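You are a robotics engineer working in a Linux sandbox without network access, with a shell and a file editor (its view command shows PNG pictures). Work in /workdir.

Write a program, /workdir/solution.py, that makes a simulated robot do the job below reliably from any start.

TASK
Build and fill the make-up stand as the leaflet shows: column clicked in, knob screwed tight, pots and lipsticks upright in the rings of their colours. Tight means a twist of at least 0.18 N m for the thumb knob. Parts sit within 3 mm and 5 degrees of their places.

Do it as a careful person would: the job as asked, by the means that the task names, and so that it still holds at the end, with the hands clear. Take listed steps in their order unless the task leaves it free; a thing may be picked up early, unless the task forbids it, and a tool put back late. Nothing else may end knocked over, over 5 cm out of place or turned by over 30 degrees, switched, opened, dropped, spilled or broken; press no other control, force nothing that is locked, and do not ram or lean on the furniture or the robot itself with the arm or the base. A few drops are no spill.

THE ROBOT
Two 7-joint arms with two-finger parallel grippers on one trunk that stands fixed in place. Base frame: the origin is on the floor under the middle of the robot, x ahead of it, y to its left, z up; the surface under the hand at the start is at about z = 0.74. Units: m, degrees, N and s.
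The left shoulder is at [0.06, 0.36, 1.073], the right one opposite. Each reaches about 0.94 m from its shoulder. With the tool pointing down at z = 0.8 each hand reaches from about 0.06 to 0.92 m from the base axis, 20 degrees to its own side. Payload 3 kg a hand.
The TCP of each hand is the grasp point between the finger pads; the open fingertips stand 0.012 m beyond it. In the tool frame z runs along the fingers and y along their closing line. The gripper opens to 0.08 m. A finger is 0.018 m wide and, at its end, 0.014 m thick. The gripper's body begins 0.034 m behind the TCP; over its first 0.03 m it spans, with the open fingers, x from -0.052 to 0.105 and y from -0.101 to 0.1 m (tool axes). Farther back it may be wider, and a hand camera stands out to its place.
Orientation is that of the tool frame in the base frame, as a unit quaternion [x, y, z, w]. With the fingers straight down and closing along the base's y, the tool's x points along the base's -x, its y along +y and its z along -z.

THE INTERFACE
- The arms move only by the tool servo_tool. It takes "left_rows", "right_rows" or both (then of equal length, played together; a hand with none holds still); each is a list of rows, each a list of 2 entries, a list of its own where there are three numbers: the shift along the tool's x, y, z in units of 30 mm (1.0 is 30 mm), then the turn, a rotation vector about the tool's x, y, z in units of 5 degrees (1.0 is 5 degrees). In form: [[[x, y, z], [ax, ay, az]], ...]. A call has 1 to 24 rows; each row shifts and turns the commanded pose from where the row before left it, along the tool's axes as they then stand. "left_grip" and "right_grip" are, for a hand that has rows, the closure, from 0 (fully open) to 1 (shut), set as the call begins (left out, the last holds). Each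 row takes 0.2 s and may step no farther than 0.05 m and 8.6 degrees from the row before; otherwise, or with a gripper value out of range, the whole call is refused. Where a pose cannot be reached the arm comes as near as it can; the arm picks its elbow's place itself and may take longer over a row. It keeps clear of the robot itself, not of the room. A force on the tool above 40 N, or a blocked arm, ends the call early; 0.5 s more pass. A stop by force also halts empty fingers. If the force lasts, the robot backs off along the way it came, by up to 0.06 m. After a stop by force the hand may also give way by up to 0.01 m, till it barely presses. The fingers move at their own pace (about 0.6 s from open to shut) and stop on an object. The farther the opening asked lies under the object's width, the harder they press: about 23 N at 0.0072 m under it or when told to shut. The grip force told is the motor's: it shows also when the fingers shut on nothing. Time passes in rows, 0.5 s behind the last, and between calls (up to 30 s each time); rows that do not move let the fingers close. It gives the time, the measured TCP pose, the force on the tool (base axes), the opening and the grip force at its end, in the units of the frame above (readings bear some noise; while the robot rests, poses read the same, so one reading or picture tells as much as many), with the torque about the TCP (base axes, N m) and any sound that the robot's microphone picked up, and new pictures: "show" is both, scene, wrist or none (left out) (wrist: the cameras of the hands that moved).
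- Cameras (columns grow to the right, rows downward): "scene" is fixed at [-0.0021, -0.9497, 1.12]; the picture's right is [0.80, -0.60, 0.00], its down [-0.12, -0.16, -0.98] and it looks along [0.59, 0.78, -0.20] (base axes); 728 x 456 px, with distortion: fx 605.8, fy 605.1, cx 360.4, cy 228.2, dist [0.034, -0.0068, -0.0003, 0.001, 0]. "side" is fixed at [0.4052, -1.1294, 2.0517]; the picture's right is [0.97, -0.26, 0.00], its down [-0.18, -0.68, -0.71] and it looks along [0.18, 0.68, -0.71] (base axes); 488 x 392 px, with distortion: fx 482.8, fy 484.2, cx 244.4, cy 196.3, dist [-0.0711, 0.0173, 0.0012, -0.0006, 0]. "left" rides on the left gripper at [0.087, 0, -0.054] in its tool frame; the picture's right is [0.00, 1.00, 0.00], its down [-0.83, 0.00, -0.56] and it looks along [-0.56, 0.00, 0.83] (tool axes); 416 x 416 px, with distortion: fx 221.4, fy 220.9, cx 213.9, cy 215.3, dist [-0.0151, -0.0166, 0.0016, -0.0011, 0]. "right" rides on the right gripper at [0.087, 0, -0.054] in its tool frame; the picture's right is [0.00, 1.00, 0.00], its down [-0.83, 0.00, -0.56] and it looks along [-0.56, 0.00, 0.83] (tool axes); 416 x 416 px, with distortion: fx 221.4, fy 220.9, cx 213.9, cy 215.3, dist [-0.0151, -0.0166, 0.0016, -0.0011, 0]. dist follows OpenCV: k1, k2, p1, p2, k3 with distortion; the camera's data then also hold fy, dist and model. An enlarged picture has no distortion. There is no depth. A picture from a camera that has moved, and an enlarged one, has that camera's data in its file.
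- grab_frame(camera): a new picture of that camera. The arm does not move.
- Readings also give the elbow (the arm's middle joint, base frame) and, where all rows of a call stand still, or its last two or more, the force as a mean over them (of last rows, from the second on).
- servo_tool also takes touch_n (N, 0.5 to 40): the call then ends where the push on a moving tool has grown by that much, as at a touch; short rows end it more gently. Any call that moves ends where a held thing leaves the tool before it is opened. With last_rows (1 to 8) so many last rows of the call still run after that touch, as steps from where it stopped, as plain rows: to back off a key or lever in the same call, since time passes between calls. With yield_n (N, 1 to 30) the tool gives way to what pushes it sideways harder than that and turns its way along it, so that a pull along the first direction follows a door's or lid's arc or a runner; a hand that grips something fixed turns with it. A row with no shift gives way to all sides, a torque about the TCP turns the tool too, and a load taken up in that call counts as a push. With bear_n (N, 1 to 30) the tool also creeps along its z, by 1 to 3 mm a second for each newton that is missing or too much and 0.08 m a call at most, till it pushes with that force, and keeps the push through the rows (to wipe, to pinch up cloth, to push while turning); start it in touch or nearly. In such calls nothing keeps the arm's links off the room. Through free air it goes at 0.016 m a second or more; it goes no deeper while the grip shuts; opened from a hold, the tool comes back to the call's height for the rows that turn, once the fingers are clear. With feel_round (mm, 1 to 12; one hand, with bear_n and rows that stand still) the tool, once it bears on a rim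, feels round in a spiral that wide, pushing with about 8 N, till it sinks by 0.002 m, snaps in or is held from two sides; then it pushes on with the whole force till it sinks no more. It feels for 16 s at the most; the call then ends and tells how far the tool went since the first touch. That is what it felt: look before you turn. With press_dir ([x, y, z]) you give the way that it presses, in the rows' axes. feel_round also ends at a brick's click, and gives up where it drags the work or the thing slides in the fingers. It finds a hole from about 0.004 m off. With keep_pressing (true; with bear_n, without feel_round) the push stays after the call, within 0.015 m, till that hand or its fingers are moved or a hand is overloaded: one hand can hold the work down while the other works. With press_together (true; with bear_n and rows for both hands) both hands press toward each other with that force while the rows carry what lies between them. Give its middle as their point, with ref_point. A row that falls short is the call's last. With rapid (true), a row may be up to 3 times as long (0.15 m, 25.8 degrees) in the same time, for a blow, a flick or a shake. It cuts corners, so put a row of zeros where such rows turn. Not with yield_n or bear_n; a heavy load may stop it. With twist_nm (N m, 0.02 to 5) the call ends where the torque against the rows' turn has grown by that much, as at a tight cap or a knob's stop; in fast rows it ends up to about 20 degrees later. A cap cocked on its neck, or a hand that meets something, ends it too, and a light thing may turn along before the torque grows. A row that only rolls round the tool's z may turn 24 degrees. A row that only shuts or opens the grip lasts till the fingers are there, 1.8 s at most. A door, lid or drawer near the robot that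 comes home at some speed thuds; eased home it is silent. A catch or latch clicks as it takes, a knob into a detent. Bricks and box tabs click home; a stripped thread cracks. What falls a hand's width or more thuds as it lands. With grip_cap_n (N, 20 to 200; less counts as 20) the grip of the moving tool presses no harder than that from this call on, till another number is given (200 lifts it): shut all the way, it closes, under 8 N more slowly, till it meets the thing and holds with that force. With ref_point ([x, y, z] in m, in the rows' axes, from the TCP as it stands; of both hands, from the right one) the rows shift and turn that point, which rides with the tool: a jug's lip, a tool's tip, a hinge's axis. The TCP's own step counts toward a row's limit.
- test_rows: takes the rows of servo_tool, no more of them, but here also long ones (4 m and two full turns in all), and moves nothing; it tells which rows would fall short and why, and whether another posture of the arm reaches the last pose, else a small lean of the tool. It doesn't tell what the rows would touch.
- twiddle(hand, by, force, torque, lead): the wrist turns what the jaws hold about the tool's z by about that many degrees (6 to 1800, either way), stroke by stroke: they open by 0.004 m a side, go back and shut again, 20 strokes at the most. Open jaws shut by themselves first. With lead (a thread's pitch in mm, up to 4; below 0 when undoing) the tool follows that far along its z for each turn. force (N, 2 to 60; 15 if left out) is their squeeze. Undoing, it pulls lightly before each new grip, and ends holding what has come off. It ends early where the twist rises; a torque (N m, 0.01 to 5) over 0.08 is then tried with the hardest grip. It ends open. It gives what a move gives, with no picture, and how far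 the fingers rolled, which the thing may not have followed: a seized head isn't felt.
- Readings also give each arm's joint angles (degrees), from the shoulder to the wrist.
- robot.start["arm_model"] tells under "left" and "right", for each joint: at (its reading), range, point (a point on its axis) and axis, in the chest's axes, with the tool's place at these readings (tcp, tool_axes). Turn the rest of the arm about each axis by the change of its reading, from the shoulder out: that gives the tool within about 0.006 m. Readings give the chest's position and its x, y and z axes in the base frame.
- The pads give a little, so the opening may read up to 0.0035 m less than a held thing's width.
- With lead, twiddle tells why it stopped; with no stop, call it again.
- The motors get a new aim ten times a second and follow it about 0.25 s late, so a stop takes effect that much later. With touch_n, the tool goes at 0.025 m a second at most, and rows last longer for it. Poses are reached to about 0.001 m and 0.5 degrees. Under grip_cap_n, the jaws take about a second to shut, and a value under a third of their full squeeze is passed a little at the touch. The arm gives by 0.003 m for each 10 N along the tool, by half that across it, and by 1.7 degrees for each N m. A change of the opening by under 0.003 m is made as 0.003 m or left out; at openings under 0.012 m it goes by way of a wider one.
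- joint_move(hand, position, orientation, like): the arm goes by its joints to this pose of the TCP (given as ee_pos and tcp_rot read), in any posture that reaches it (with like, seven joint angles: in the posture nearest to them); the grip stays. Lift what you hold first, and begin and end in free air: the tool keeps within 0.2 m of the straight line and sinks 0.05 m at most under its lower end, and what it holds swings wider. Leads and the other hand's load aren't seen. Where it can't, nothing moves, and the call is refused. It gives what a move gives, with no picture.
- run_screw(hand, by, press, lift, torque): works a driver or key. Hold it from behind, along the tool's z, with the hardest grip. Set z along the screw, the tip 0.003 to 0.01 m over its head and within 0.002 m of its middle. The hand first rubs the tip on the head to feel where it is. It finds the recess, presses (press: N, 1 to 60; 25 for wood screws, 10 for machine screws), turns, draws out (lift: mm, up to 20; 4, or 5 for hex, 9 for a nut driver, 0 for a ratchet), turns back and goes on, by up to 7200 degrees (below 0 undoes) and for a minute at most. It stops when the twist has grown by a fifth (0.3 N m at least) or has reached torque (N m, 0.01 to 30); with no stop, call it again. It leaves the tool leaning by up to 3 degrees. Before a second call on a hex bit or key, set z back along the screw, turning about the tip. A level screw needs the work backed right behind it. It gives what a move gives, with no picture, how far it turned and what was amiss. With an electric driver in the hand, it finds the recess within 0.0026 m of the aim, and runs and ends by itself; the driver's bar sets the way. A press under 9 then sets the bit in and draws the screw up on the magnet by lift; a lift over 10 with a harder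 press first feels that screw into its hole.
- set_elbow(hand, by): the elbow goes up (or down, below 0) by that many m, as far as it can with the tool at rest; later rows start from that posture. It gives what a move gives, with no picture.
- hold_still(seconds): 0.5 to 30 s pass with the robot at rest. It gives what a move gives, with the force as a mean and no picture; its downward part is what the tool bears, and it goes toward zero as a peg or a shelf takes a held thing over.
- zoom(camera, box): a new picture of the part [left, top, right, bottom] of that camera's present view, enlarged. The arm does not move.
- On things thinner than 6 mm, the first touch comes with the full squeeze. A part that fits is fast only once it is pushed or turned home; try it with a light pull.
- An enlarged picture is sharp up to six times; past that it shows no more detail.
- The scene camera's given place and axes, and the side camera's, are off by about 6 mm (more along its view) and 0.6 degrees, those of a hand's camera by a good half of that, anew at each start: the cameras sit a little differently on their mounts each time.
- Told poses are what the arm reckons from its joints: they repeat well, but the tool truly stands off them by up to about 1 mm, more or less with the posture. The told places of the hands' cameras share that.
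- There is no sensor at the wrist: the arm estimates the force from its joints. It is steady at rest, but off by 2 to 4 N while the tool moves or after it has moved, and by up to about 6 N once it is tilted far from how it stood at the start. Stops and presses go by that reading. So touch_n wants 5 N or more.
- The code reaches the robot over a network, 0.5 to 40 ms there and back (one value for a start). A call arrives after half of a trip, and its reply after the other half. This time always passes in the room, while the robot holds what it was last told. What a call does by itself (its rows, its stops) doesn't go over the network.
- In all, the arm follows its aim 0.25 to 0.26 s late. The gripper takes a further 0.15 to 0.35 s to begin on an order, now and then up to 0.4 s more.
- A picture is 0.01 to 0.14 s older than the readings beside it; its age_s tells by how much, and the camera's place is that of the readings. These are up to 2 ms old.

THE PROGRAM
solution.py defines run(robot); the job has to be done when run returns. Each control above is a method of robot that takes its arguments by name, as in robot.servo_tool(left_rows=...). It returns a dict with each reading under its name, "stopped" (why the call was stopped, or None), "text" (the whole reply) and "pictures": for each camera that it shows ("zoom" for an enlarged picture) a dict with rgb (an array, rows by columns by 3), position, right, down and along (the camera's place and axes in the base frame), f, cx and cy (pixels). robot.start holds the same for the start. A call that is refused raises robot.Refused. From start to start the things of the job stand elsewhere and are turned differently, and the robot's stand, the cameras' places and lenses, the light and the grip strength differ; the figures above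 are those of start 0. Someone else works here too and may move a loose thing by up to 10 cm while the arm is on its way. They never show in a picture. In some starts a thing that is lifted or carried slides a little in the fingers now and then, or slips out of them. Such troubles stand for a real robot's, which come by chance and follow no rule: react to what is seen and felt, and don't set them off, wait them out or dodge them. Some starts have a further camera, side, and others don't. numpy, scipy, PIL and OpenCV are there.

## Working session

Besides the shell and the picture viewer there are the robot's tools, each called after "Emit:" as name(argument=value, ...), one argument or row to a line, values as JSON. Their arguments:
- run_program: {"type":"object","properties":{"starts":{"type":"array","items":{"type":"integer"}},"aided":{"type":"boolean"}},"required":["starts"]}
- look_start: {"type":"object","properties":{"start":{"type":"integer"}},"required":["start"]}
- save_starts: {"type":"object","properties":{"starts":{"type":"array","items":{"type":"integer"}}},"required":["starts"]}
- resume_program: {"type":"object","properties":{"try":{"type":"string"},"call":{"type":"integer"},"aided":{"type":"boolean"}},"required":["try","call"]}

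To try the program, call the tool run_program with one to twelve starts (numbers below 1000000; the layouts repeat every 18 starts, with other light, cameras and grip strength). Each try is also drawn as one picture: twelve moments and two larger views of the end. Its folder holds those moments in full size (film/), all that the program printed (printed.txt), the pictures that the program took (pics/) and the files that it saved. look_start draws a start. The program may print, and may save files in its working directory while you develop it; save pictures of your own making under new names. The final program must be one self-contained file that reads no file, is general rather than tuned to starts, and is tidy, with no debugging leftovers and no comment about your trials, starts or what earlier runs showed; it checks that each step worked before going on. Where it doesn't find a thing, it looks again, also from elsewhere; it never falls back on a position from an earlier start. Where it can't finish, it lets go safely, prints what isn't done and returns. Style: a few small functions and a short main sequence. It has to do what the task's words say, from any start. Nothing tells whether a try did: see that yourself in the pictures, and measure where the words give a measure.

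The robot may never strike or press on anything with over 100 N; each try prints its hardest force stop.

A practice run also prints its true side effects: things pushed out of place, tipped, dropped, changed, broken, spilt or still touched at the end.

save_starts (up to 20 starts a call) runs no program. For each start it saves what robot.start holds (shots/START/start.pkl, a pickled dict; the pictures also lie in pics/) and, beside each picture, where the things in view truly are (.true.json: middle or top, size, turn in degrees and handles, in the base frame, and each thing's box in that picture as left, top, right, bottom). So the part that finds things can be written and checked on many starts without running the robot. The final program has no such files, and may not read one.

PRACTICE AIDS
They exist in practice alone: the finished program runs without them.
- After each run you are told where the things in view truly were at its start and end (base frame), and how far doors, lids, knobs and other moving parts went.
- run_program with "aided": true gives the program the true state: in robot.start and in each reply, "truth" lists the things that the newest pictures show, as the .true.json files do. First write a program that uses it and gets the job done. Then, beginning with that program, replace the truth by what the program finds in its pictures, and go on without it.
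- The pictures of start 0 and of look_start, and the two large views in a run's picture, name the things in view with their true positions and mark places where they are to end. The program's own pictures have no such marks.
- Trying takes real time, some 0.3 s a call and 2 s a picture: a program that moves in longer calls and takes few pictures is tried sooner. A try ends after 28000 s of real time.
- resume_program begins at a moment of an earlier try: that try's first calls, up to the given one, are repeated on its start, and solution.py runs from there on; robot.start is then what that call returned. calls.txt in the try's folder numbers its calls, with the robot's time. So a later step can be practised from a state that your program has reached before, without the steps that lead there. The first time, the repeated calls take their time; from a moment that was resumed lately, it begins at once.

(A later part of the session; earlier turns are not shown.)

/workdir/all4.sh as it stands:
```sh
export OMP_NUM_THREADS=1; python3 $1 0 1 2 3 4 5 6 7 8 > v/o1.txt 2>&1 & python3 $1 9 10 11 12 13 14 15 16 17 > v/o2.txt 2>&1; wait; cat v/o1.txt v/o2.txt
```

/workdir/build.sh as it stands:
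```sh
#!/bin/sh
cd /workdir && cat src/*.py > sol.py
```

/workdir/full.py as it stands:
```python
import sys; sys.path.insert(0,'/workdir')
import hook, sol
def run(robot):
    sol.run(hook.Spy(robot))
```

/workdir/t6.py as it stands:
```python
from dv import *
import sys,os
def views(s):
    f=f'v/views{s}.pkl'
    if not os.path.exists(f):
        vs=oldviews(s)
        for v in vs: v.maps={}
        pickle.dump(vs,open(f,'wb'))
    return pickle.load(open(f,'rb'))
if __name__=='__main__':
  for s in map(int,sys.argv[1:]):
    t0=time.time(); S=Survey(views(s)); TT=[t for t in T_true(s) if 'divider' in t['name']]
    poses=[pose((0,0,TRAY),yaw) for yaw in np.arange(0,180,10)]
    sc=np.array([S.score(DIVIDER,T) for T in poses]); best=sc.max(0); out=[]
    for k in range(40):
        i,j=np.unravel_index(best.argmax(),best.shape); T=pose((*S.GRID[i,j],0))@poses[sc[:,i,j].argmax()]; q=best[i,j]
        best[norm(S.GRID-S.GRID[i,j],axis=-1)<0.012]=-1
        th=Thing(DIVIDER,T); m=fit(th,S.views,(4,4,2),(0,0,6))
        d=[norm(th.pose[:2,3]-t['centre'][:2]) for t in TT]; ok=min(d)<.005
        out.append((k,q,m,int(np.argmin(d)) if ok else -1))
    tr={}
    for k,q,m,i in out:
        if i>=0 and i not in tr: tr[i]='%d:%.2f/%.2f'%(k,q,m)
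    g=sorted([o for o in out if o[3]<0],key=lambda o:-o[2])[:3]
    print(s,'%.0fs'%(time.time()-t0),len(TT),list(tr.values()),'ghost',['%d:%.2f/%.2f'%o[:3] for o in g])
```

```bash
cd /workdir; cat src/d_hand.py
```

```text
# ---------------------------------------------------------------- the hands

DOWN = pose(pitch=180)
MOUNT = pose((0.087, 0, -0.0535), pitch=-34.2) @ pose(yaw=90)
HOVER = 0.08
WRIST_REACH, WRIST_TURN, WRIST_RADIUS = 0.7165, 150, 0.055


def hand_boxes(width):
    """The hand's bulk as ranges of x, y and z in mm. Each box has a twin at negative y."""
    y = width / MM / 2
    return np.array([[(-9, 9), (y, y + 14), (-8, 12)], [(-10, 10), (y + 6, y + 21), (-16, -8)],
                     [(-11, 11), (y + 6, y + 27), (-35, -16)], [(-21, 21), (0, 102), (-104, -35)],
                     [(-52, -21), (0, 18), (-82, -39)], [(70, 105), (0, 14), (-82, -45)],
                     [(21, 70), (0, 6), (-104, -74)], [(-48, 48), (0, 80), (-260, -104)]])


@cache
def hand_points(width):
    return np.vstack([box(x, np.linspace(*y, 3) * side, z) for x, y, z in hand_boxes(width) for side in (1, -1)])


def pad_edges(width):
    edges = np.array([[(8.5, 10.3, 7.5), (8.5, 10.3, -4.7)], [(7.5, 8.85, -5.7), (-7.5, 8.85, -5.7)],
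                      [(7.5, 3.8, 11), (7.5, 8.8, 11)], [(-8.5, 7.8, -5.7), (-8.5, 2.8, -5.7)]]) * MM
    edges[..., 1] += width / 2
    return Kind('pads', [Solid(e, 'black', False) for e in [*edges, *(edges * [1, -1, 1])[:, ::-1]]])


def standoff(tool):
    """Where a hand can rise and sink freely: with one finger under the part, that is farther back."""
    return tool @ pose((0, 0, -0.03 * (abs(tool[2, 1]) > 0.8)))


class Hand:
    def __init__(self, robot, side, scene):
        self.robot, self.side, self.scene = robot, side, scene
        self.sign = 1 if side == 'left' else -1
        self.shoulder = np.array([0.06, 0.36 * self.sign, 1.073])
        self.mount, self.gain, self.sounds = MOUNT, 1.0, ''
        self.load, self.hold = None, None          # what it holds, and the tool's pose in that
        self.origin, self.held_width = None, 0     # the load's pose and the opening when it took hold
        self.read(robot.start)

    def read(self, reply):
        self.pose = pose(reply[self.side + '_ee_pos'])
        self.pose[:3, :3] = Rotation.from_quat(reply[self.side + '_tcp_rot']).as_matrix()
        self.width, self.twist = reply[self.side + '_grip_width'], reply[self.side + '_wrist_torque'][2]
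        self.elbow = np.array(reply[self.side + '_elbow'])
        if self.load:
            self.load.pose = self.pose @ inv(self.hold)
        return reply

    def wrist(self, tools):
        """For tool poses, the wrist's offset from the shoulder and the forearm's direction, with the elbow up."""
        z = tools[..., :3, 2]
        flange = tools[..., :3, 3] - 0.207 * z - self.shoulder
        forearm = flange * [1, 1, 0]
        for _ in range(4):
            wrist = flange - 0.088 * unit(forearm - (forearm * z).sum(-1, keepdims=True) * z)
            reach = norm(wrist, axis=-1)
            slope = (np.arcsin(wrist[..., 2] / reach) - np.radians(12.1)
                     - np.arccos(np.minimum((reach ** 2 + 0.0476) / (0.7856 * reach), 1)))[..., None]
            forearm = unit(wrist * [1, 1, 0]) * np.cos(slope) + np.sin(slope) * [0, 0, 1]
        return wrist, forearm

    def reach(self, tools):
        return norm(self.wrist(tools)[0], axis=-1)

    def balls(self, tools):
        """For tool poses, the middles of some balls that fill the wrist and the forearm."""
        wrist, forearm = self.wrist(tools)
        across = 0.075 * unit(np.cross(forearm, tools[..., :3, 2]))
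        return self.shoulder + np.stack([wrist + across, wrist - across] + [wrist - k * forearm for k in (0, 0.08, 0.16)], -2)

    def yaw(self, tools):
        """For tool poses, the middle of the hand's range about the vertical, and its turn from there."""
        R = tools @ DOWN
        middle = heading(tools[..., :3, 3] - self.shoulder) - 45 * self.sign
        return middle, wrapped(np.degrees(np.arctan2(R[..., 1, 0] - R[..., 0, 1], R[..., 0, 0] + R[..., 1, 1])) - middle)

    def strain(self, tools):
        """How awkward tool poses are for this arm; infinite where it can't take them."""
        reach, turn = self.reach(tools), abs(self.yaw(tools)[1])
        cost = (np.maximum(reach - 0.69, 0) / 0.01) ** 2 + np.maximum(turn - 120, 0) / 20
        steep, on_edge = tools[..., 2, 2] < -0.55, abs(tools[..., 2, 1]) > 0.95
        return np.where((reach < WRIST_REACH) & (turn < np.where(steep, WRIST_TURN, 28 * on_edge)), cost, np.inf)

    def within_reach(self, tool):
        while self.reach(tool) > WRIST_REACH - 0.01:
            tool = pose(2 * MM * unit((self.shoulder - tool[:3, 3]) * [1, 1, 0])) @ tool
        return tool

    def follow(self, poses, **options):
        """Plays a list of close poses. Returns why it stopped early, or None."""
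        steps = [inv(a) @ b for a, b in zip([self.pose] + poses, poses)]
        rows = [[(T[:3, 3] / 0.03).tolist(), (turn_of(T) / 5).tolist()] for T in steps]
        for k in range(0, len(rows), 24):
            reply = self.read(self.robot.servo_tool(**{self.side + '_rows': rows[k:k + 24]}, **options))
            self.sounds += reply['text'] if self.load else ''
            if reply['stopped']:
                return reply['stopped']
        return None

    def move(self, goal, step=0.02, **options):
        return self.follow(steps_between(self.pose, goal, step), **options)

    def settle(self, goal):
        """Goes to a near pose as exactly as the arm can."""
        for _ in range(3):
            stopped = self.move(goal, 0.01)
            self.check_load()
            if stopped:
                raise Trouble(f'the {self.side} hand met something')
            if norm(self.pose[:3, 3] - goal[:3, 3]) < 0.3 * MM:
                break

    def lower(self, goal, beyond=4 * MM, force=7, slowly=5 * MM):
        """Goes down to the goal and a little beyond, until it touches. Returns the height left."""
        if self.pose[2, 3] < goal[2, 3] + slowly + MM or not self.move(raised(goal, slowly), 4 * MM, touch_n=force):
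            self.move(raised(goal, -beyond), 1.3 * MM, touch_n=force)
        return self.pose[2, 3] - goal[2, 3]

    def lift(self, by=HOVER):
        self.follow(steps_between(self.pose, raised(self.pose, by / 4), 5 * MM)
                    + steps_between(raised(self.pose, by / 4), raised(self.pose, by), 0.015))

    def set_width(self, width):
        self.follow([self.pose] * 3, **{self.side + '_grip': float(np.clip(1 - width / OPEN, 0, 1))})

    def raise_elbow(self):
        """Brings the elbow back over the line from shoulder to wrist, from which it drifts away."""
        if abs(np.cross(unit(self.wrist(self.pose)[0] * [1, 1, 0]), self.elbow - self.shoulder)[2]) > 0.07:
            self.read(self.robot.set_elbow(hand=self.side, by=0.3))

    def route(self, goal):
        """Poses from here to the goal. The last joint stays inside its range, and a load keeps its lean."""
        start, end = (np.r_[T[:3, 3], sum(self.yaw(T))] for T in (self.pose, goal))
        first, last = (inv(pose(place[:3], place[3])) @ T for place, T in ((start, self.pose), (end, goal)))
        turn = abs(end[3] - start[3]) + norm(turn_of(inv(first) @ last))
        shares = np.linspace(0, 1, 2 + int(max(norm(end[:3] - start[:3]) / 0.03, turn / 7.5)))
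        places = start + shares[:, None] * (end - start)
        return np.array([self.within_reach(pose(p[:3], p[3]) @ between(first, last, s)) for p, s in zip(places, shares)])

    def travel(self, goal):
        """Goes up, across over all that stands in the way, and down."""
        self.raise_elbow()
        route = self.route(goal)
        needs = maximum_filter(route[:, 2, 3] + self.scene.obstacles(self.load).rise(self, route), 3)
        route[:, 2, 3] = np.minimum(np.maximum.accumulate(needs), np.maximum.accumulate(needs[::-1])[::-1])
        corners = [self.pose, *map(self.within_reach, route), goal]
        stopped = self.follow([T for a, b in zip(corners, corners[1:]) for T in steps_between(a, b, 0.035, 8)])
        self.check_load()
        if stopped or norm(self.pose[:3, 3] - goal[:3, 3]) > 0.015:
            raise Trouble(f'the {self.side} hand did not get there')
        self.raise_elbow()

    def park(self):
        rest = pose((0.45, 0.46 * self.sign, 1.08)) @ DOWN
        if norm(self.pose - rest) > 0.05:
            self.travel(rest)

    def check_load(self):
        if self.load and self.width < self.held_width - 2 * MM:
            name, self.load = self.load.kind.name, None
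            raise Trouble(f'the {name} has slipped out of the fingers')

    def release(self):
        self.load = None
        self.set_width(self.width + 12 * MM)
        self.move(standoff(self.pose), 5 * MM)
        self.lift()

    def let_go(self):
        """Puts back what the hand still holds, and withdraws it upward."""
        self.follow([self.pose])
        with suppress(Trouble):
            self.check_load()
            if self.load:
                self.travel(raised(self.origin @ self.hold, 0.03))
        if self.load:
            self.lower(raised(self.pose, self.origin[2, 3] - self.load.pose[2, 3]))
        if self.pose[2, 3] < TABLE + 0.24:
            self.release()
        self.load = None

    def sink(self, goal, play):
        """Lowers the held part into a hole, feeling round where it catches. Returns whether it is down."""
        for _ in range(2):
            if self.lower(goal, slowly=0.05) < play:
                return True
            self.check_load()
            self.follow([self.pose] * 2, bear_n=8, feel_round=4, press_dir=(-self.pose[2, :3]).tolist())
            goal = raised(self.pose, goal[2, 3] - self.pose[2, 3])
        return self.lower(goal, slowly=0.05) < play

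    def click(self):
        for force in (15, 26, 34, 34):
            self.lower(self.pose, 12 * MM, force)
            if 'snap' in self.sounds:
                return
        raise Trouble('the column does not click in')

    def screw(self, height):
        """Runs the held knob down its thread, to that height of the tool, and makes sure it is tight."""
        self.load = None
        for _ in range(5):
            if self.read(self.robot.twiddle(hand=self.side, by=1080, force=20, torque=0.25, lead=1.25))['stopped']:
                break
        self.set_width(0)
        slack = self.twist
        for _ in range(20):
            self.follow([self.pose @ pose(yaw=2)] * 4)
            if self.twist - slack > 0.28 and self.pose[2, 3] < height + 2.5 * MM:
                return
        raise Trouble('the knob does not get tight')

    def zoom(self, points=None):
        """A picture that frames the points, or a wide one."""
        frame = [28, 0, 388, 360]
        if points is not None:
            local = apply(inv(self.pose @ self.mount), points)
            uv = (local[:, :2] / np.maximum(local[:, 2:], 0.02) * 221 + 211).clip(0, 416)
            half = np.clip(np.ptp(uv, axis=0).max() / 2 * 1.12 + 12, 35, 208)
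            middle = ((uv.min(0) + uv.max(0)) / 2).clip(half, 416 - half)
            frame = [*(middle - half).tolist(), *(middle + half).tolist()]
        return self.robot.zoom(camera=self.side, box=frame)['pictures']['zoom']

    def look(self, points=None):
        bulk = [Solid(box(x, np.array(y) * side, z)) for x, y, z in hand_boxes(self.width)[:3] for side in (1, -1)]
        bulk.append(Solid(box((-21, 21), (-102, 102), (-50, -35))))
        return View(self.zoom(points), self.pose @ self.mount, self.gain, [Thing(Kind('hand', bulk), self.pose)])

    def calibrate(self):
        """Finds how the camera truly sits on the hand, from the finger pads in its picture."""
        views = [View(self.zoom(apply(self.pose, box((-12, 12), (34 * side, 58 * side), (-10, 14)))), MOUNT, 1.0)
                 for side in (1, -1)]
        trials = [Thing(pad_edges(self.width), pose(at)) for at in box((-4, 4), (-4, 4), (-5, 5))]
        for pads in trials:
            fit([pads], views, 4, 0.05, search=5 * MM)
        best = max(trials, key=lambda pads: fit([pads], views, 4, 0.5, search=1 * MM, frame=MOUNT))
        self.mount = inv(best.pose) @ MOUNT

    def survey(self, count):
        """Views of the stand and of this hand's half of the table, from other places at each count."""
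        views, (dx, dy) = [], ((0, 0), (0.05, -0.04), (-0.05, -0.08))[count % 3]
        self.set_width(OPEN)
        for x, y in ((0.66, 0.06), (0.72, 0.25), (0.68, 0.42)):
            self.travel(pose((x + dx, y * self.sign + 0.05 + dy, 1.05)) @ DOWN)
            if not views:
                self.gain = self.gain * self.look().balance()
                views += [self.look(self.scene.outline())] if self.scene.base else []
            views.append(self.look())
        self.park()
        return views
```

```bash
cd /workdir; cat src/e_scene.py
```

```text
# ---------------------------------------------------------------- the scene

@cache
def surface(kind):
    """Points all over a part, close enough that no piece of the hand slips between them."""
    points = []
    for solid in kind.solids:
        points.append(solid.corners[::1 + len(solid.corners) // 100])
        if solid.planes is not None:
            low, high = solid.corners.min(0), solid.corners.max(0)
            grid = np.array(list(product(*(np.linspace(a, b, 2 * int((b - a) / (16 * MM)) + 3) for a, b in zip(low, high)))))
            points.append(grid[abs(solid.depth_outside(grid) + 3 * MM) < 3.1 * MM])
    return np.vstack(points)


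def overlaps(thing, others):
    """Whether a thing would take up room that another one fills."""
    for other in [o for o in others if o.kind not in TRAYS]:
        points = apply(inv(other.pose) @ thing.pose, surface(thing.kind))
        depth = np.min([s.depth_outside(points) for s in other.kind.solids if s.planes is not None], axis=0)
        if (depth < 2 * MM).mean() > 0.06:
            return True
    return False


def clearance(tool, width, cloud):
    """The hand's least distance from a cloud of points."""
    boxes = (hand_boxes(width) * MM).astype(np.float32)
    local = (cloud - tool[:3, 3].astype(np.float32)) @ tool[:3, :3].astype(np.float32)
    local[:, 1] = abs(local[:, 1])
    local = local[(local[:, 2] < 0.025) & (local[:, 1] < 0.115) & (abs(local[:, 0] - 0.026) < 0.092)]
    return norm(np.maximum(abs(local[:, None] - boxes.mean(2)) - np.ptp(boxes, axis=2) / 2, 0), axis=2).min(initial=1)


class Obstacles:
    """What a hand has to keep clear of: the things, the table top, and the wall at its left end."""

    def __init__(self, things, table, floor, near):
        cloud = np.vstack([[0, 0, 0]] + [apply(t.pose, surface(t.kind)) for t in things]).astype(np.float32)
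        self.cloud, self.tree = cloud[norm(cloud[:, :2] - near[:2], axis=1) < 0.25], KDTree(cloud)
        self.front, self.wall, self.floor = table[:, 0].min(), table[:, 1].max() + 0.02, floor - 2 * MM

    def to_furniture(self, points):
        return np.minimum(np.maximum(points[..., 2] - self.floor, self.front - points[..., 0]), self.wall - points[..., 1])

    def gap(self, tool, balls, width):
        """How near hand and wrist come to anything."""
        gap = min(self.to_furniture(apply(tool, hand_points(width))).min(),
                  np.minimum(self.to_furniture(balls), self.tree.query(balls, distance_upper_bound=0.07)[0]).min() - WRIST_RADIUS)
        return min(gap, clearance(tool, width, self.cloud)) if gap > 0 else gap

    def best_place(self, hand, places, hold, opening):
        """Of several poses of a part, the one that suits a hold best, and what that costs."""
        tools = places @ hold
        costs, balls, best = hand.strain(tools), hand.balls(tools), (np.inf, places[0])
        for k in np.argsort(costs):
            if costs[k] < best[0] and (gap := self.gap(tools[k], balls[k], opening)) > 2.5 * MM:
                best = min(best, (costs[k] + (max(12 * MM - gap, 0) / (4 * MM)) ** 2, places[k]), key=lambda pair: pair[0])
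        return best

    def rise(self, hand, tools):
        """How far each tool pose has to rise for hand, wrist and load to pass well over everything."""
        relief = np.full(Survey.GRID.shape[:2], TABLE + (0.08 if hand.load else 0.22))
        np.maximum.at(relief, Survey.cells(self.tree.data), self.tree.data[:, 2])
        relief = maximum_filter(relief, 33) + 0.02
        bulk = np.vstack([hand_points(round(hand.width, 2))] + ([apply(inv(hand.hold), surface(hand.load.kind))] if hand.load else []))
        points = np.concatenate([[apply(T, bulk) for T in tools], hand.balls(tools) - [0, 0, WRIST_RADIUS]], axis=1)
        return (relief[Survey.cells(points)] - points[..., 2]).max(1).clip(0)


class Scene:
    """What is where: the loose things, the base, and the seats on it that are filled."""

    def __init__(self):
        self.loose, self.base, self.filled, self.first_views = [], None, [], []
        self.table = np.ones(Survey.GRID.shape[:2], np.uint8)

    def place(self, seat):
        return self.base.pose @ seat.pose

    def open_seats(self, seats=SEATS):
        return [seat for seat in seats if seat not in self.filled]

    def things(self, but=None):
        built = [self.base] + [Thing(seat.kind, self.place(seat)) for seat in self.filled if seat is not but]
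        return [t for t in built + self.loose if t and t is not but]

    def marks(self):
        """The parts by which the stand is measured."""
        built = [t for t in self.things() if t not in self.loose]
        return [t for t in built if t.kind is DECK] or [t for t in built if t.kind in (BASE, COLUMN)]

    def outline(self):
        return np.vstack([t.corners() for t in self.things() if t not in self.loose])

    def floor(self, point):
        """The height of the table or tray at a point."""
        in_tray = any((abs(apply(inv(t.pose), point)) < t.kind.solids[0].corners.max(0))[:2].all()
                      for t in self.loose if t.kind in TRAYS)
        return TRAY if in_tray else TABLE

    def obstacles(self, but, near=np.zeros(3)):
        return Obstacles(self.things(but), Survey.GRID[self.table > 0], self.floor(near), near)

    def room(self, but, area):
        """For each cell of an area, how far it is to the nearest thing or edge."""
        free = area.copy()
        for thing in self.things(but):
            cv2.fillConvexPoly(free, cv2.convexHull(np.int32(Survey.cells(thing.corners())[::-1]).T.copy()), 0)
        return cv2.distanceTransform(free, cv2.DIST_L2, 5) * Survey.CELL

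    def doubt(self, thing):
        """How unlikely a find is. A divider stands only in its tray; where one lies, there was no such outline at first."""
        stands = abs(thing.pose[2, 2]) > 0.9
        if thing.kind is not DIVIDER:
            return 0.08 * (not stands)
        if stands:
            return 0.5 * (self.floor(thing.middle()) == TABLE)
        return 0.6 * fit([replace(thing)], self.first_views, 0.5, 0, search=2 * MM)

    def find(self, survey, kind, count):
        """Adds up to so many loose things of a kind that the survey shows."""
        found = []
        for rest in kind.rests if count > 0 else []:
            for score, T in survey.guesses(kind, raised(rest, (TABLE + TRAY) / 2), 4 * count + 2):
                floor = TABLE if kind in TRAYS else self.floor(apply(T, kind.middle()))
                thing = Thing(kind, raised(T, floor - (TABLE + TRAY) / 2))
                if score > 0.1 and not overlaps(thing, self.things()):
                    match = identify(thing, survey.views, self.things())
                    found += [(match + 0.4 * score - self.doubt(thing), thing)] * bool(match > SEEN)
        self.dbg = sorted(found, key=lambda pair: -pair[0])
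        for _, thing in sorted(found, key=lambda pair: -pair[0]):
            if count and not overlaps(thing, self.things()):
                self.loose.append(thing)
                count -= 1

    def fit_stand(self, views, search=6 * MM):
        marks = self.marks()
        others = [t for t in self.things() if not any(t.kind is m.kind for m in marks) or t in self.loose]
        base = inv(marks[0].pose) @ self.base.pose
        match = fit(marks, views, (4, 4, 1), (0, 0, 4), others, search)
        self.base.pose = marks[0].pose @ base
        return match

    def find_stand(self, survey):
        """Finds the stand where it was last seen, or else wherever the survey shows it."""
        self.base = self.base or Thing(BASE, pose((0, 0, TABLE)) @ BASE.rests[0])
        last = self.base.pose
        if self.fit_stand(survey.views, 12 * MM) > 0.5:
            return
        mark, trials = self.marks()[0], []
        for T in [last] + [T for _, T in survey.guesses(mark.kind, pose((0, 0, mark.pose[2, 3])), 3)]:
            like = min(T @ BASE.likes, key=lambda T: norm(T[:2, :2] - last[:2, :2]))
            self.base.pose = raised(like, TABLE + BASE_FLOOR * MM - T[2, 3])
            trials.append((self.fit_stand(survey.views, 10 * MM), self.base.pose))
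        match, self.base.pose = max(trials, key=lambda trial: trial[0])
        if match < SEEN:
            raise Trouble('the stand is not to be seen')

    def inspect(self, seat, views):
        """Fits a part in or on its seat. Returns it, whether it is there and whether it is right down."""
        trials = [Thing(seat.kind, raised(self.place(seat), height * MM)) for height in (0, 8, 16)]
        matches = [fit([trial], views, (0.7, 0.7, 4), (2, 2, 0), self.things(seat), 5 * MM) - 0.1 * (trial is not trials[0])
                   for trial in trials]
        thing = trials[np.argmax(matches)]
        there = max(matches) * shown(thing, views, self.things(seat)) > 0.2
        return thing, there, (thing.corners() - Thing(seat.kind, self.place(seat)).corners())[:, 2].max() < 5 * MM

    def check_seats(self, views):
        """Sees which seats of the present step are filled. A part that is not right down counts as loose."""
        stage = next(stage for stage in STAGES if self.open_seats(stage))
        for seat in stage if len(stage) > 1 else []:
            thing, there, down = self.inspect(seat, views)
            self.filled = [s for s in self.filled if s is not seat] + [seat] * bool(there and down)
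            self.loose += [thing] * bool(there and not down)

    def update(self, survey):
        self.loose, self.table, self.first_views = [], survey.table, self.first_views or survey.views
        for kind in (*TRAYS, LEAFLET):
            self.find(survey, kind, 1)
        self.find_stand(survey)
        self.check_seats(survey.views)
        for kind in (DECK, COLUMN, KNOB, *POTS.values(), *STICKS.values(), DIVIDER):
            self.find(survey, kind, sum(s.kind is kind for s in self.open_seats()) - sum(t.kind is kind for t in self.loose))


# ---------------------------------------------------------------- the choice of holds

@cache
def grips_of(kind):
    """Those grips in which the open hand stays clear of the part itself."""
    return [g for g in kind.grips if clearance(g.approach, g.opening, surface(kind)) > 2 * MM]


@dataclass
class Plan:
    cost: float
    hand: Hand
    thing: Thing
    grip: Grip
    start: np.ndarray                              # the pose of the thing in which the grip is meant
    goal: np.ndarray = None

    def landing(self, obstacles, hold):
        """The cost of putting the thing at its goal with a hold, and the best of its like poses there."""
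        return obstacles.best_place(self.hand, self.goal @ self.thing.kind.likes, hold, self.grip.width + 12 * MM)


class Planner:
    def __init__(self, scene, hands):
        self.scene, self.hands, self.mishaps = scene, hands, Counter()

    def pickups(self, thing, rough=False):
        """The ways in which a hand can take a thing, cheapest first."""
        obstacles, plans = self.scene.obstacles(thing, thing.middle()), []
        for hand, grip in product(self.hands, [g for g in grips_of(thing.kind) if rough or not g.rough]):
            cost, start = obstacles.best_place(hand, thing.pose @ thing.kind.likes, grip.approach, grip.opening)
            if np.isfinite(cost):
                plans.append(Plan(cost + grip.cost + 3 * self.mishaps[grip], hand, thing, grip, start))
        return sorted(plans, key=lambda plan: plan.cost)

    def complete(self, pickups, goal):
        """The cheapest of the pickups with which the thing can also be put at the goal, or None."""
        best, obstacles = None, pickups and self.scene.obstacles(pickups[0].thing, goal[:3, 3])
        for plan in pickups:
            if best and plan.cost > best.cost:
                break
            plan = replace(plan, goal=goal)
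            plan.cost += plan.landing(obstacles, plan.grip.hold)[0]
            if plan.cost < (best.cost if best else np.inf):
                best = plan
        return best

    def free_places(self, thing, rest):
        """The poses in which a thing could rest on the bare table, and the cost of their narrowness.

        A flat divider has to overhang the front edge, where the fingers can take it by its faces.
        """
        area, spots = self.scene.table, Survey.GRID[::10, ::10].reshape(-1, 2)
        front, wall = Survey.GRID[area > 0][:, 0].min(), Survey.GRID[area > 0][:, 1].max()
        spots = spots[spots[:, 1] < wall - 0.16]
        yaws = range(0, 360, 20) if thing.kind.has_heading(rest) else [0]
        if thing.kind is DIVIDER:
            area, spots, yaws = np.ones_like(area), [(front + 0.01, y) for y in np.arange(-0.4, 0.4, 0.01)], (-105, -90, -75)
        room, turned = self.scene.room(thing, area), [pose((0, 0, TABLE), yaw) @ rest for yaw in yaws]
        gaps = np.array([room[Survey.cells(np.array(spots)[:, None] + apply(T, surface(thing.kind)[::4])[:, :2])].min(1)
                         for T in turned])
        places = np.array([pose((*spots[j], 0)) @ turned[i] for i, j in np.argwhere(gaps > 0.02)]).reshape(-1, 4, 4)
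        return places, 60 * np.maximum(0.07 - gaps[gaps > 0.02], 0)

    def staging(self, thing, goal, twice=False):
        """A plan that puts a thing down on the bare table, from where it can be taken for the goal; or None.

        With twice, it is enough that the thing can be put down once more from there.
        """
        kind, start, plans = thing.kind, thing.pose, []
        rest = kind.rests[int(twice and start[2, 2] < 0.9 and not kind.has_heading(pose()))]
        pickups, (places, narrow) = self.pickups(thing, rough=True)[:60], self.free_places(thing, rest)
        if not pickups or not len(places):
            return None
        obstacles, likes = self.scene.obstacles(thing, goal[:3, 3]), places[:, None] @ kind.likes[::1 + len(kind.likes) // 24]
        onward = [Plan(g.cost, hand, thing, g, None, goal) for hand in self.hands for g in grips_of(kind) if twice or not g.rough]
        onward = onward if twice else [replace(p, cost=p.cost + p.landing(obstacles, p.grip.hold)[0]) for p in onward]
        guess = narrow + sum(np.min([p.cost + p.hand.strain(likes @ p.grip.hold).min(1) for p in options], axis=0)
                             for options in (pickups, onward))
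        order = np.argsort(guess)[:np.isfinite(guess).sum()]
        for k in order[:140:7] if twice else order[:200]:
            firsts = [self.complete(pickups, places[k] @ pose(yaw=yaw)) for yaw in ((0, 90) if kind is COLUMN else (0,))]
            thing.pose = places[k]
            second = any(firsts) and (self.staging(thing, goal) if twice else self.complete(self.pickups(thing), goal))
            thing.pose = start
            plans += [replace(first, cost=first.cost + second.cost + narrow[k]) for first in firsts if first and second]
            if len(plans) >= (4 if twice else 12):
                break
        return min(plans, key=lambda plan: plan.cost, default=None)
```

```bash
cd /workdir; cat src/f_job.py; cat hook.py; cat tr.py
```

```text
# ---------------------------------------------------------------- the job

BASE_YAW = 57                                      # at this turn the left hand reaches all four grooves


class Job:
    def __init__(self, robot):
        self.scene, self.surveys, self.grip = Scene(), 0, None
        self.hands = [Hand(robot, side, self.scene) for side in ('left', 'right')]
        self.planner = Planner(self.scene, self.hands)
        for hand in self.hands:
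            hand.calibrate()

    def use(self, hand):
        for other in self.hands:
            if other is not hand:
                other.park()
        return hand

    def survey(self):
        """Looks over the whole table and finds the stand and all that is not built in yet."""
        self.surveys += 1
        self.scene.update(Survey([view for hand in self.hands for view in self.use(hand).survey(self.surveys - 1)]))

    def recover(self):
        self.planner.mishaps[self.grip] += 1
        self.grip = None
        for hand in self.hands:
            hand.let_go()

    def measure(self, hand, thing):
        """Measures a resting thing from where the hand is."""
        if identify(thing, [hand.look(thing.corners())], self.scene.things(thing)) < SEEN:
            raise Trouble(f'the {thing.kind.name} is not where it was')

    def measure_stand(self, hand):
        view = hand.look(np.vstack([t.corners() for t in self.scene.marks()]))
        if all(self.scene.fit_stand([view], search * MM) < SEEN for search in (6, 15)):
            raise Trouble('the stand is not where it was')
        return view

    def measure_load(self, hand, turns=(0,)):
        """Measures how the held part sits between the fingers, allowing for a slide."""
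        load = hand.load
        hand.check_load()
        view, others, trials = hand.look(load.corners()), self.scene.things(load), []
        for yaw, (drop, slip, penalty) in product(turns, ((0, 2, 0), (5, 2, 0.05), (10, 2, 0.05), (15, 2, 0.05), (0, 8, 0.08))):
            trial = Thing(load.kind, raised(load.pose, -drop * MM) @ pose(yaw=yaw))
            match = fit([trial], [view], (slip / 3, 0.3, slip), (0.5, slip, 0.5), others, 2 * slip * MM, hand.pose)
            trials.append((match - penalty, trial.pose))
        match, T = max(trials, key=lambda trial: trial[0])
        if match < SEEN:
            raise Trouble(f'the {load.kind.name} has shifted in the fingers')
        load.pose, hand.hold = T, inv(T) @ hand.pose

    def approach(self, plan):
        """Goes over a part and measures it. Returns whether it lies much as the plan has it."""
        hand, thing, before = self.use(plan.hand), plan.thing, plan.thing.pose
        self.grip = plan.grip
        hand.set_width(plan.grip.opening)
        hand.travel(raised(standoff(plan.start @ plan.grip.approach), HOVER))
        self.measure(hand, thing)
        plan.start = thing.pose @ inv(before) @ plan.start
        return norm(turn_of(inv(before) @ thing.pose)) < 10

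    def grasp(self, plan):
        hand, thing, grip = plan.hand, plan.thing, plan.grip
        tool = plan.start @ grip.approach
        hand.move(raised(standoff(tool), HOVER * 0.75))
        if hand.lower(standoff(tool), 0) > (5 if grip.rough else 2.5) * MM:
            raise Trouble(f'something is in the way to the {thing.kind.name}')
        if norm(standoff(tool) - tool) and hand.move(tool, 2 * MM, touch_n=7):
            raise Trouble(f'the fingers do not get round the {thing.kind.name}')
        hand.set_width(0)
        if not max(grip.width - 3.5 * MM, MM) < hand.width < grip.width + (22 if grip.rough else 1.5) * MM:
            raise Trouble(f'the fingers missed the {thing.kind.name}')
        hand.load, hand.hold, hand.origin = thing, grip.hold, hand.pose @ inv(grip.hold)
        hand.held_width, hand.sounds = min(hand.width, grip.width), ''

    def take(self, plan):
        """Picks a part up. Returns the turn, among its like poses, in which it can be put at its goal."""
        hand, kind = plan.hand, plan.thing.kind
        self.grasp(plan)
        hand.lift()
        hand.check_load()
        if kind is COLUMN and not plan.grip.rough:
            self.measure_load(hand, (0, 90))
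        cost, end = plan.landing(self.scene.obstacles(plan.thing, plan.goal[:3, 3]), hand.hold)
        if not np.isfinite(cost):
            raise Trouble(f'the {kind.name} sits badly in the hand')
        return inv(plan.goal) @ end

    def draw_base(self):
        """Slides the empty base by its rim to where both hands can work on it."""
        scene, base = self.scene, self.scene.base
        spots = Survey.GRID[scene.room(base, scene.table) > BASE_RADIUS * MM + 0.012]
        if scene.filled or not len(spots):
            return
        far = np.max([norm(spots - hand.shoulder[:2], axis=1) for hand in self.hands], axis=0)
        yaw = heading(base.pose[:3, 0])
        there = pose((*spots[far.argmin()], base.pose[2, 3]), yaw + (BASE_YAW - yaw + 45) % 90 - 45)
        obstacles = scene.obstacles(base, there[:3, 3])
        for plan in self.planner.pickups(base) if norm(there[:3, 3] - base.pose[:3, 3]) > 0.04 else []:
            hand, goal = plan.hand, there @ inv(base.pose) @ plan.start
            if obstacles.best_place(hand, goal[None], plan.grip.hold, plan.grip.opening)[0] < 6 and self.approach(plan):
                self.grasp(plan)
                stopped = hand.move(goal @ inv(plan.start) @ hand.pose, 6 * MM)
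                hand.release()
                if stopped:
                    raise Trouble('the base did not slide')
                self.measure_stand(hand)
                return

    def nudge(self, thing):
        """Draws one end of a lying part nearer, with the shut fingertips pressed on its top."""
        ends = apply(thing.pose, box([0], [0], (14, thing.kind.solids[0].corners[:, 2].max() / MM - 14)))
        hand, end = min(product(self.hands, ends), key=lambda pair: norm(pair[0].shoulder - pair[1]))
        bearing = heading(hand.shoulder - end)
        tool = pose((*end[:2], thing.corners()[:, 2].max() + 15 * MM), bearing) @ pose(pitch=220)
        if abs(thing.pose[2, 2]) > 0.5 or not np.isfinite(hand.strain(tool)):
            raise Trouble(f'the {thing.kind.name} is out of reach')
        self.use(hand).set_width(0)
        hand.travel(raised(tool, 0.05))
        before = thing.middle()
        self.measure(hand, thing)
        hand.lower(pose(thing.middle() - before) @ tool, 6 * MM, 9)
        hand.move(pose(polar(0.03, bearing, -1 * MM)) @ hand.pose, 3 * MM)
        hand.lift()
        self.survey()

    def restage(self, thing, seat):
        """Brings a part to a free spot from which it can be taken in the way its seat needs."""
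        goal = self.scene.place(seat)
        plan = self.planner.staging(thing, goal) or self.planner.staging(thing, goal, twice=True)
        if not plan:
            self.nudge(thing)
        elif self.approach(plan):
            hand, place = plan.hand, plan.goal @ self.take(plan)
            hand.travel(raised(place @ hand.hold, 0.03))
            if not thing.kind.has_heading(place):
                self.measure_load(hand)
            hand.lower(place @ hand.hold, slowly=0.015)
            hand.release()
            thing.pose = place
            if plan.grip.skew:
                self.survey()

    def align(self, hand, seat, tool):
        """Measures stand and held part from just over the seat."""
        self.measure_stand(hand)
        hand.settle(tool(seat.depth + 18 * MM))
        self.measure_load(hand)
        if seat.kind is not DECK:
            self.measure_stand(hand)

    def slot(self, hand, tool, yaw):
        """Slides a divider down the column's groove. To pass inside the rim, its foot leans on the groove's back."""
        def at(height, out, lean):
            return tool(height * MM, pose((-52 * MM, 0, 0), yaw) @ pose(((12 + out) * MM, 0, 0), pitch=lean) @ pose((40 * MM, 0, 0)))

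        hand.settle(at(COLUMN_TOP + 4, 2, 0))
        for *place, step in ((76, 2, 0, 1.5), (48, 2, 0, 4), (34, -1.5, 3, 2.5), (11, -3, 3, 1.5)):
            if hand.move(at(*place), step * MM, touch_n=7):
                break
        return hand.pose[2, 3] < at(14, -3, 3)[2, 3] and hand.lower(at(0, -2, 1), slowly=0.02) < 3 * MM

    def insert(self, plan, seat):
        """Takes a part and puts it in its seat, steering by the hand's camera and by touch."""
        turn, hand, scene = self.take(plan), plan.hand, self.scene

        def tool(height=0.0, offset=pose()):
            return raised(scene.place(seat) @ offset @ turn, height) @ hand.hold

        for attempt, yaw in enumerate((0, 0, 1.2, -1.2)):
            aside = pose((-0.08 if seat.kind is DECK else 0, 0, 0))
            (hand.settle if attempt else hand.travel)(tool(seat.depth + 0.03) @ aside)
            self.align(hand, seat, tool)
            if seat.kind is not DIVIDER:
                hand.settle(tool(seat.depth + 2 * MM))
            if self.slot(hand, tool, yaw) if seat.kind is DIVIDER else hand.sink(tool(), seat.play):
                break
            self.measure_load(hand)
            if plan.thing.corners()[:, 2].max() < Thing(seat.kind, scene.place(seat)).corners()[:, 2].max() + seat.play:
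                break
            hand.lift(tool(seat.depth + 0.03)[2, 3] - hand.pose[2, 3])
        else:
            raise Trouble(f'the {seat.kind.name} does not go in')
        hand.check_load()
        if seat.kind is COLUMN:
            hand.click()
        if seat.kind is KNOB:
            hand.screw(tool()[2, 3])
        hand.release()
        scene.loose.remove(plan.thing)
        scene.filled.append(seat)

    def confirm(self, hand, seat):
        """Checks from above that a part that was let go sits right down in its seat."""
        _, there, down = self.scene.inspect(seat, [self.measure_stand(hand)])
        if not (there and down):
            self.scene.filled.remove(seat)
            raise Trouble(f'the {seat.kind.name} is not in its seat')

    def fill(self, stage):
        """Fits the parts of one step of the leaflet, the easiest first."""
        scene, planner = self.scene, self.planner
        for _ in range(3 * len(stage) + 5):
            seats = scene.open_seats(stage)
            if not seats:
                return
            parts = [t for t in scene.loose if any(t.kind is seat.kind for seat in seats)]
            if not parts:
                raise Trouble(f'the {seats[0].kind.name} is not to be seen')
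            plans = [(plan, seat) for thing in parts for pickups in [planner.pickups(thing)] for seat in seats
                     if seat.kind is thing.kind and (plan := planner.complete(pickups, scene.place(seat)))]
            plan, seat = min(plans, key=lambda pair: pair[0].cost, default=(None, None))
            if not plan:
                self.restage(parts[0], next(seat for seat in seats if seat.kind is parts[0].kind))
            elif self.approach(plan):
                self.insert(plan, seat)
                if len(stage) > 1:
                    self.confirm(plan.hand, seat)
        raise Trouble(f'the {seats[0].kind.name} cannot be taken as its seat needs')


def run(robot):
    job = Job(robot)
    for _ in range(20):
        try:
            job.survey()
            job.draw_base()
            for stage in STAGES:
                job.fill(stage)
            break
        except (Trouble, robot.Refused) as trouble:
            print(f'Looking again: {trouble}.')
            job.recover()
    for hand in job.hands:
        with suppress(Trouble):
            hand.park()
    left = ', '.join(seat.kind.name for seat in job.scene.open_seats())
    print(f'Not done: {left}.' if left else 'The stand is built and filled.')
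# dev instrumentation: logs calls and fits to log.txt, overlays to fit_NNN.png, state to state_NNN.pkl
import sys,pickle,traceback,time,re,numpy as np,cv2
import sol
from sol import *
from dv import overlay,KINDS
from PIL import Image
FZ=[0]; EL=[0]; LOG=open('log.txt','w',buffering=1); N=[0]; JOB=[None]
def log(*a): print('[%d]'%N[0],*a,file=LOG)
def f1(v,k=1): return '('+' '.join('%.1f'%x for x in np.ravel(v)*k)+')'
class Spy:
    def __init__(s,r): s.r=r; s.start=r.start; s.Refused=r.Refused
    def __getattr__(s,n):
        def call(**k):
            N[0]+=1; rep=getattr(s.r,n)(**k)
            if n in('zoom','grab_frame','test_rows'): return rep
            h=k.get('hand') or ('left' if 'left_rows' in k else 'right')
            o={a:b for a,b in k.items() if 'rows' not in a}
            FZ[0]=rep[h+'_force'][2]; EL[0]=max(EL[0],rep['left_elbow'][1])
            extra=[l for l in rep['text'].split('\n') if not re.match(r'(left|right)[_ ]|time|chest',l) and l.strip()]
            txt=' '.join(l for l in extra if not l.startswith('stopped')); st=rep['stopped'] or ''; touch='changed by as much' in st
            st='touch' if touch else re.sub(r'stopped in row \d+ \(\w+ hand\): |; the commanded.*','',st)
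            if n!='servo_tool' or (st and not touch) or txt or set(o)-{'touch_n',h+'_grip'}: log('  ',n[:5],h[0],' '.join('%s=%s'%(a[:5],b) for a,b in o.items() if a not in('hand','press_dir')),f1(rep[h+'_ee_pos'],1000),'F',f1(rep[h+'_force']),'w%.1f'%(1000*rep[h+'_grip_width']),st[:200],txt[:500])
            return rep
        return call
_fit=sol.fit; FITS=[]
def fitlog(group,views,*a,**k):
    b=group[0].pose.copy(); m=_fit(group,views,*a,**k)
    if len(views)==1 and group[0].kind.name!='pads': FITS.append((m,b,[replace(t) for t in group],views[0],[replace(o) for o in (a[2] if len(a)>2 else []) if o not in group],a[4] if len(a)>4 else None))
    return m
sol.fit=fitlog
def report(tag,final=None):
    if not FITS: return
    best=max(FITS,key=lambda f:f[0]) if final is None else min(FITS,key=lambda f:norm(f[2][0].pose-final))
    m,_,group,v,others,F=best; b=FITS[0][1]; name=group[0].kind.name.split()[-1]
    G=pose(b[:3,3]) if F is None else F; D=inv(G)@group[0].pose@inv(b)@G
    log(tag,name,'m%.2f'%m,f1(D[:3,3],1000),f1(turn_of(D)),'' if F is not None else 'at '+f1(group[0].pose[:3,3],1000),'' if best is FITS[0] else '#%d (m0 %.2f)'%([f is best for f in FITS].index(True),FITS[0][0]))
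    Image.fromarray(overlay(v,group,1,others)).save('fit_%03d_%s.jpg'%(N[0],name),quality=88)
    pickle.dump(dict(rgb=(v.rgb*200).clip(0,255).astype('u1'),camera=v.camera,f=v.f,middle=v.middle,before=b,after=[(KINDS.index(t.kind),t.pose) for t in group],others=[(KINDS.index(t.kind),t.pose) for t in others],tool=v.screens[0].pose,width=[h.width for h in JOB[0].hands]),open('fit_%03d_%s.pkl'%(N[0],name),'wb'))
    FITS.clear()
def dump(job):
    sc=job.scene
    pickle.dump(dict(loose=[(KINDS.index(t.kind),t.pose) for t in sc.loose],base=sc.base.pose,table=sc.table,filled=[SEATS.index(s) for s in sc.filled],hands=[(h.mount,h.gain) for h in job.hands]),open('state_%03d.pkl'%N[0],'wb'))
def load(robot,f):
    d=pickle.load(open(f,'rb')); job=Job.__new__(Job)
    c=Hand.calibrate; Hand.calibrate=lambda s:None; job.__init__(robot); Hand.calibrate=c
    sc=job.scene; sc.loose=[Thing(KINDS[k],T) for k,T in d['loose']]; sc.table=d['table']; sc.base=Thing(BASE,d['base']); sc.filled=[SEATS[i] for i in d['filled']]
    for h,(m,g) in zip(job.hands,d['hands']): h.mount,h.gain=m,g
    N[0]=int(f.split('_')[-1][:-4]); return job
def wrap(cls,name,before=None,after=None):
    f=getattr(cls,name)
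    def g(s,*a,**k):
        if before: before(s,*a,**k)
        r=f(s,*a,**k)
        if after: after(s,r,*a,**k)
        return r
    setattr(cls,name,g)
def pd(p):
    T=p.start@p.grip.approach
    return '%s %s cost %.1f tilt %.0f dir %.0f cam %.0f reach %.3f at %s'%(p.thing.kind.name,p.hand.side,p.cost,np.degrees(np.arccos(min(1,-T[2,2]))),heading(T[:3,2]),heading(T[:3,0]),p.hand.reach(T),f1(T[:3,3],1000))
wrap(Job,'__init__',lambda s,r:JOB.__setitem__(0,s))
wrap(Job,'approach',lambda s,p,*a,**k:(log('GRASP',pd(p)),dump(s)))
wrap(Hand,'lower',None,lambda s,r,*a,**k:log('lower %.1f'%(1000*r),f1(s.pose[:2,3]-a[0][:2,3],1000),'Fz %.0f'%FZ[0]))
def keep(s,vs):
    V=[]
    for v in vs: w=View.__new__(View); w.__dict__.update(v.__dict__); w.maps={}; V.append(w)
    pickle.dump(V,open('views_%03d.pkl'%N[0],'wb'))
wrap(Survey,'__init__',keep)
wrap(Trouble,'__init__',lambda s,*a:(report('failed'),log('TROUBLE',*a,'elbow y %.3f'%EL[0])))
wrap(Job,'measure',None,lambda s,r,h,t:report('fit',t.pose))
wrap(Job,'measure_stand',None,lambda s,r,h:report('fit'))
wrap(Job,'measure_load',None,lambda s,r,h,*a:report('held',h.load.pose))
wrap(Scene,'inspect',None,lambda s,r,seat,v:report('seat',r[0].pose) if len(v)==1 else log('survey seat',seat.kind.name,'m%.2f'%r[1],r[2],f1(r[0].pose[:3,3]-s.place(seat)[:3,3],1000)))
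wrap(Job,'survey',None,lambda s,r:(dump(s),log('SURVEY',len(s.scene.loose),'loose',len(s.scene.filled),'filled; down:',[(t.kind.name,f1(t.middle(),1000)) for t in s.scene.loose if t.pose[2,2]<.9])))
wrap(Job,'nudge',lambda s,t:log('NUDGE',t.kind.name))
# short account of logs: troubles with what led to them
import sys,glob,re
n=int(sys.argv[2]) if len(sys.argv)>2 else 0
for d in sorted(glob.glob('runs/%s*'%sys.argv[1]),key=lambda d:int(d.split('start')[1])):
    L=open(d+'/log.txt').read().split('\n'); s=int(d.split('start')[1]); g=''
    try: last=open(d+'/printed.txt').read().strip().split('\n')[-1][:90]
    except: last='?'
    print('==',s,'L%d'%(s%18),'grasps',sum('GRASP' in l for l in L),'feel',sum('feel_=' in l for l in L),last)
    for i,l in enumerate(L):
        if 'GRASP' in l: g=l
        if 'TROUBLE' in l:
            print('  ',re.sub(r' (cost|dir|cam|reach) \S+','',g)[:70].replace('GRASP ',''),'->',l.replace('TROUBLE ','')[:110])
            for k in range(max(0,i-n),i): print('        ',L[k][:170])
```

```bash
cd /workdir; ./build.sh; time sh all4.sh t9.py
```

```text
0 4s ( 64.6   1.8) 57 l1.7/t50 | r7.4/t30 | l3.1/t15 | l0.0/t0 | l0.0/t0 | r1.7/t15
1 9s ( 64.6   2.0) 57 RR-(921.9 296.7) | Rr20.5/t36( 70.0 -42.0) | l2.9/t15 | l0.0/t0 | l0.0/t0 | r1.8/t15
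2 9s ( 64.6   1.6) 57 Rl8.4/t50( 72.3  22.0) | r14.0/t30 | l3.3/t15 | l0.9/t0 | l0.0/t0 | r1.7/t15
3 8s ( 64.8   1.6) 57 RR-(928.7 364.0) | Rr16.4/t40( 72.0 -42.0) | l3.7/t15 | l0.0/t0 | l0.0/t0 | r3.5/t30
4 7s ( 64.6   6.6) 57 Rl14.9/t35s35( 77.3  15.8) | r10.0/t30 | l2.3/t15 | l0.0/t0 | l0.0/t0 | l1.7/t15
5 4s ( 64.6   0.0) 57 l4.1/t40 | r4.6/t0 | l3.7/t0 | l0.0/t0 | l0.0/t0 | r1.7/t15
6 5s ( 64.6   0.0) 57 RR-(974.4 265.5) | r4.0/t0 | r3.2/t25 | l0.0/t0 | l0.0/t0 | r1.7/t15
7 7s ( 64.6   0.0) 57 Rl16.2/t25s35( 72.0  14.5) | r4.1/t30 | l3.7/t0 | l0.0/t0 | l0.0/t0 | r1.7/t15
8 3s ( 64.8   0.0) 57 l3.0/t40 | r12.6/t30 | l3.7/t0 | l0.0/t0 | l0.0/t0 | r1.7/t15
9 7s ( 64.6   6.4) 57 RR-(924.3 460.6) | l6.3/t30 | l2.2/t15 | l0.0/t0 | l0.5/t0 | r1.7/t15
10 10s ( 64.8   0.0) 57 Rl19.7/t35s35( 62.0  14.5) | Rr20.3/t40( 78.0 -48.0) | l3.7/t0 | l0.0/t0 | l0.0/t0 | r1.8/t15
11 9s ( 64.6   6.6) 57 Rl5.4/t0( 82.0  25.5) | Rr15.2/t40( 64.0 -38.0) | l2.3/t15 | l1.1/t10 | l0.0/t0 | r1.7/t15
12 10s ( 64.8   0.0) 57 Rl27.4/t20s15( 79.3  -1.8) | Rr15.6/t40( 64.0 -58.0) | l3.7/t0 | l0.0/t0 | l0.0/t0 | r1.8/t15
13 8s ( 64.6   1.6) 57 RR-(907.2 382.3) | Rr13.4/t40( 68.0 -42.0) | l3.3/t15 | l0.0/t0 | l0.0/t0 | r2.4/t30
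14 4s ( 64.8  11.6) 57 l1.5/t50 | l10.1/t30 | l2.4/t15 | l1.1/t10 | l0.0/t0 | r7.1/t30
15 10s ( 64.6   1.4) 57 Rl6.6/t35( 70.3  22.0) | Rr17.4/t40( 64.0  20.0) | l3.5/t15 | l0.0/t0 | l0.0/t0 | r3.1/t30
16 9s ( 64.6   0.0) 57 Rl5.7/t0( 82.0  19.5) | r4.0/t0 | l3.7/t0 | l0.0/t0 | l2.5/t0 | r2.4/t30
17 56s ( 64.6   1.6) 57 Rl8.7/t25s25( 85.3  22.8) | Rr13.3/t40( 66.0 -42.0) RRr17.1/t20( 66.3 -45.8) | l3.3/t15 | l0.0/t0 | l0.0/t0 | r2.3/t15
real	2m3.296s
user	2m55.153s
sys	0m2.859s
```

```bash
cd /workdir; cp full.py solution.py; rm -rf src_023; cp -r src src_023
```

```text
(no output)
```

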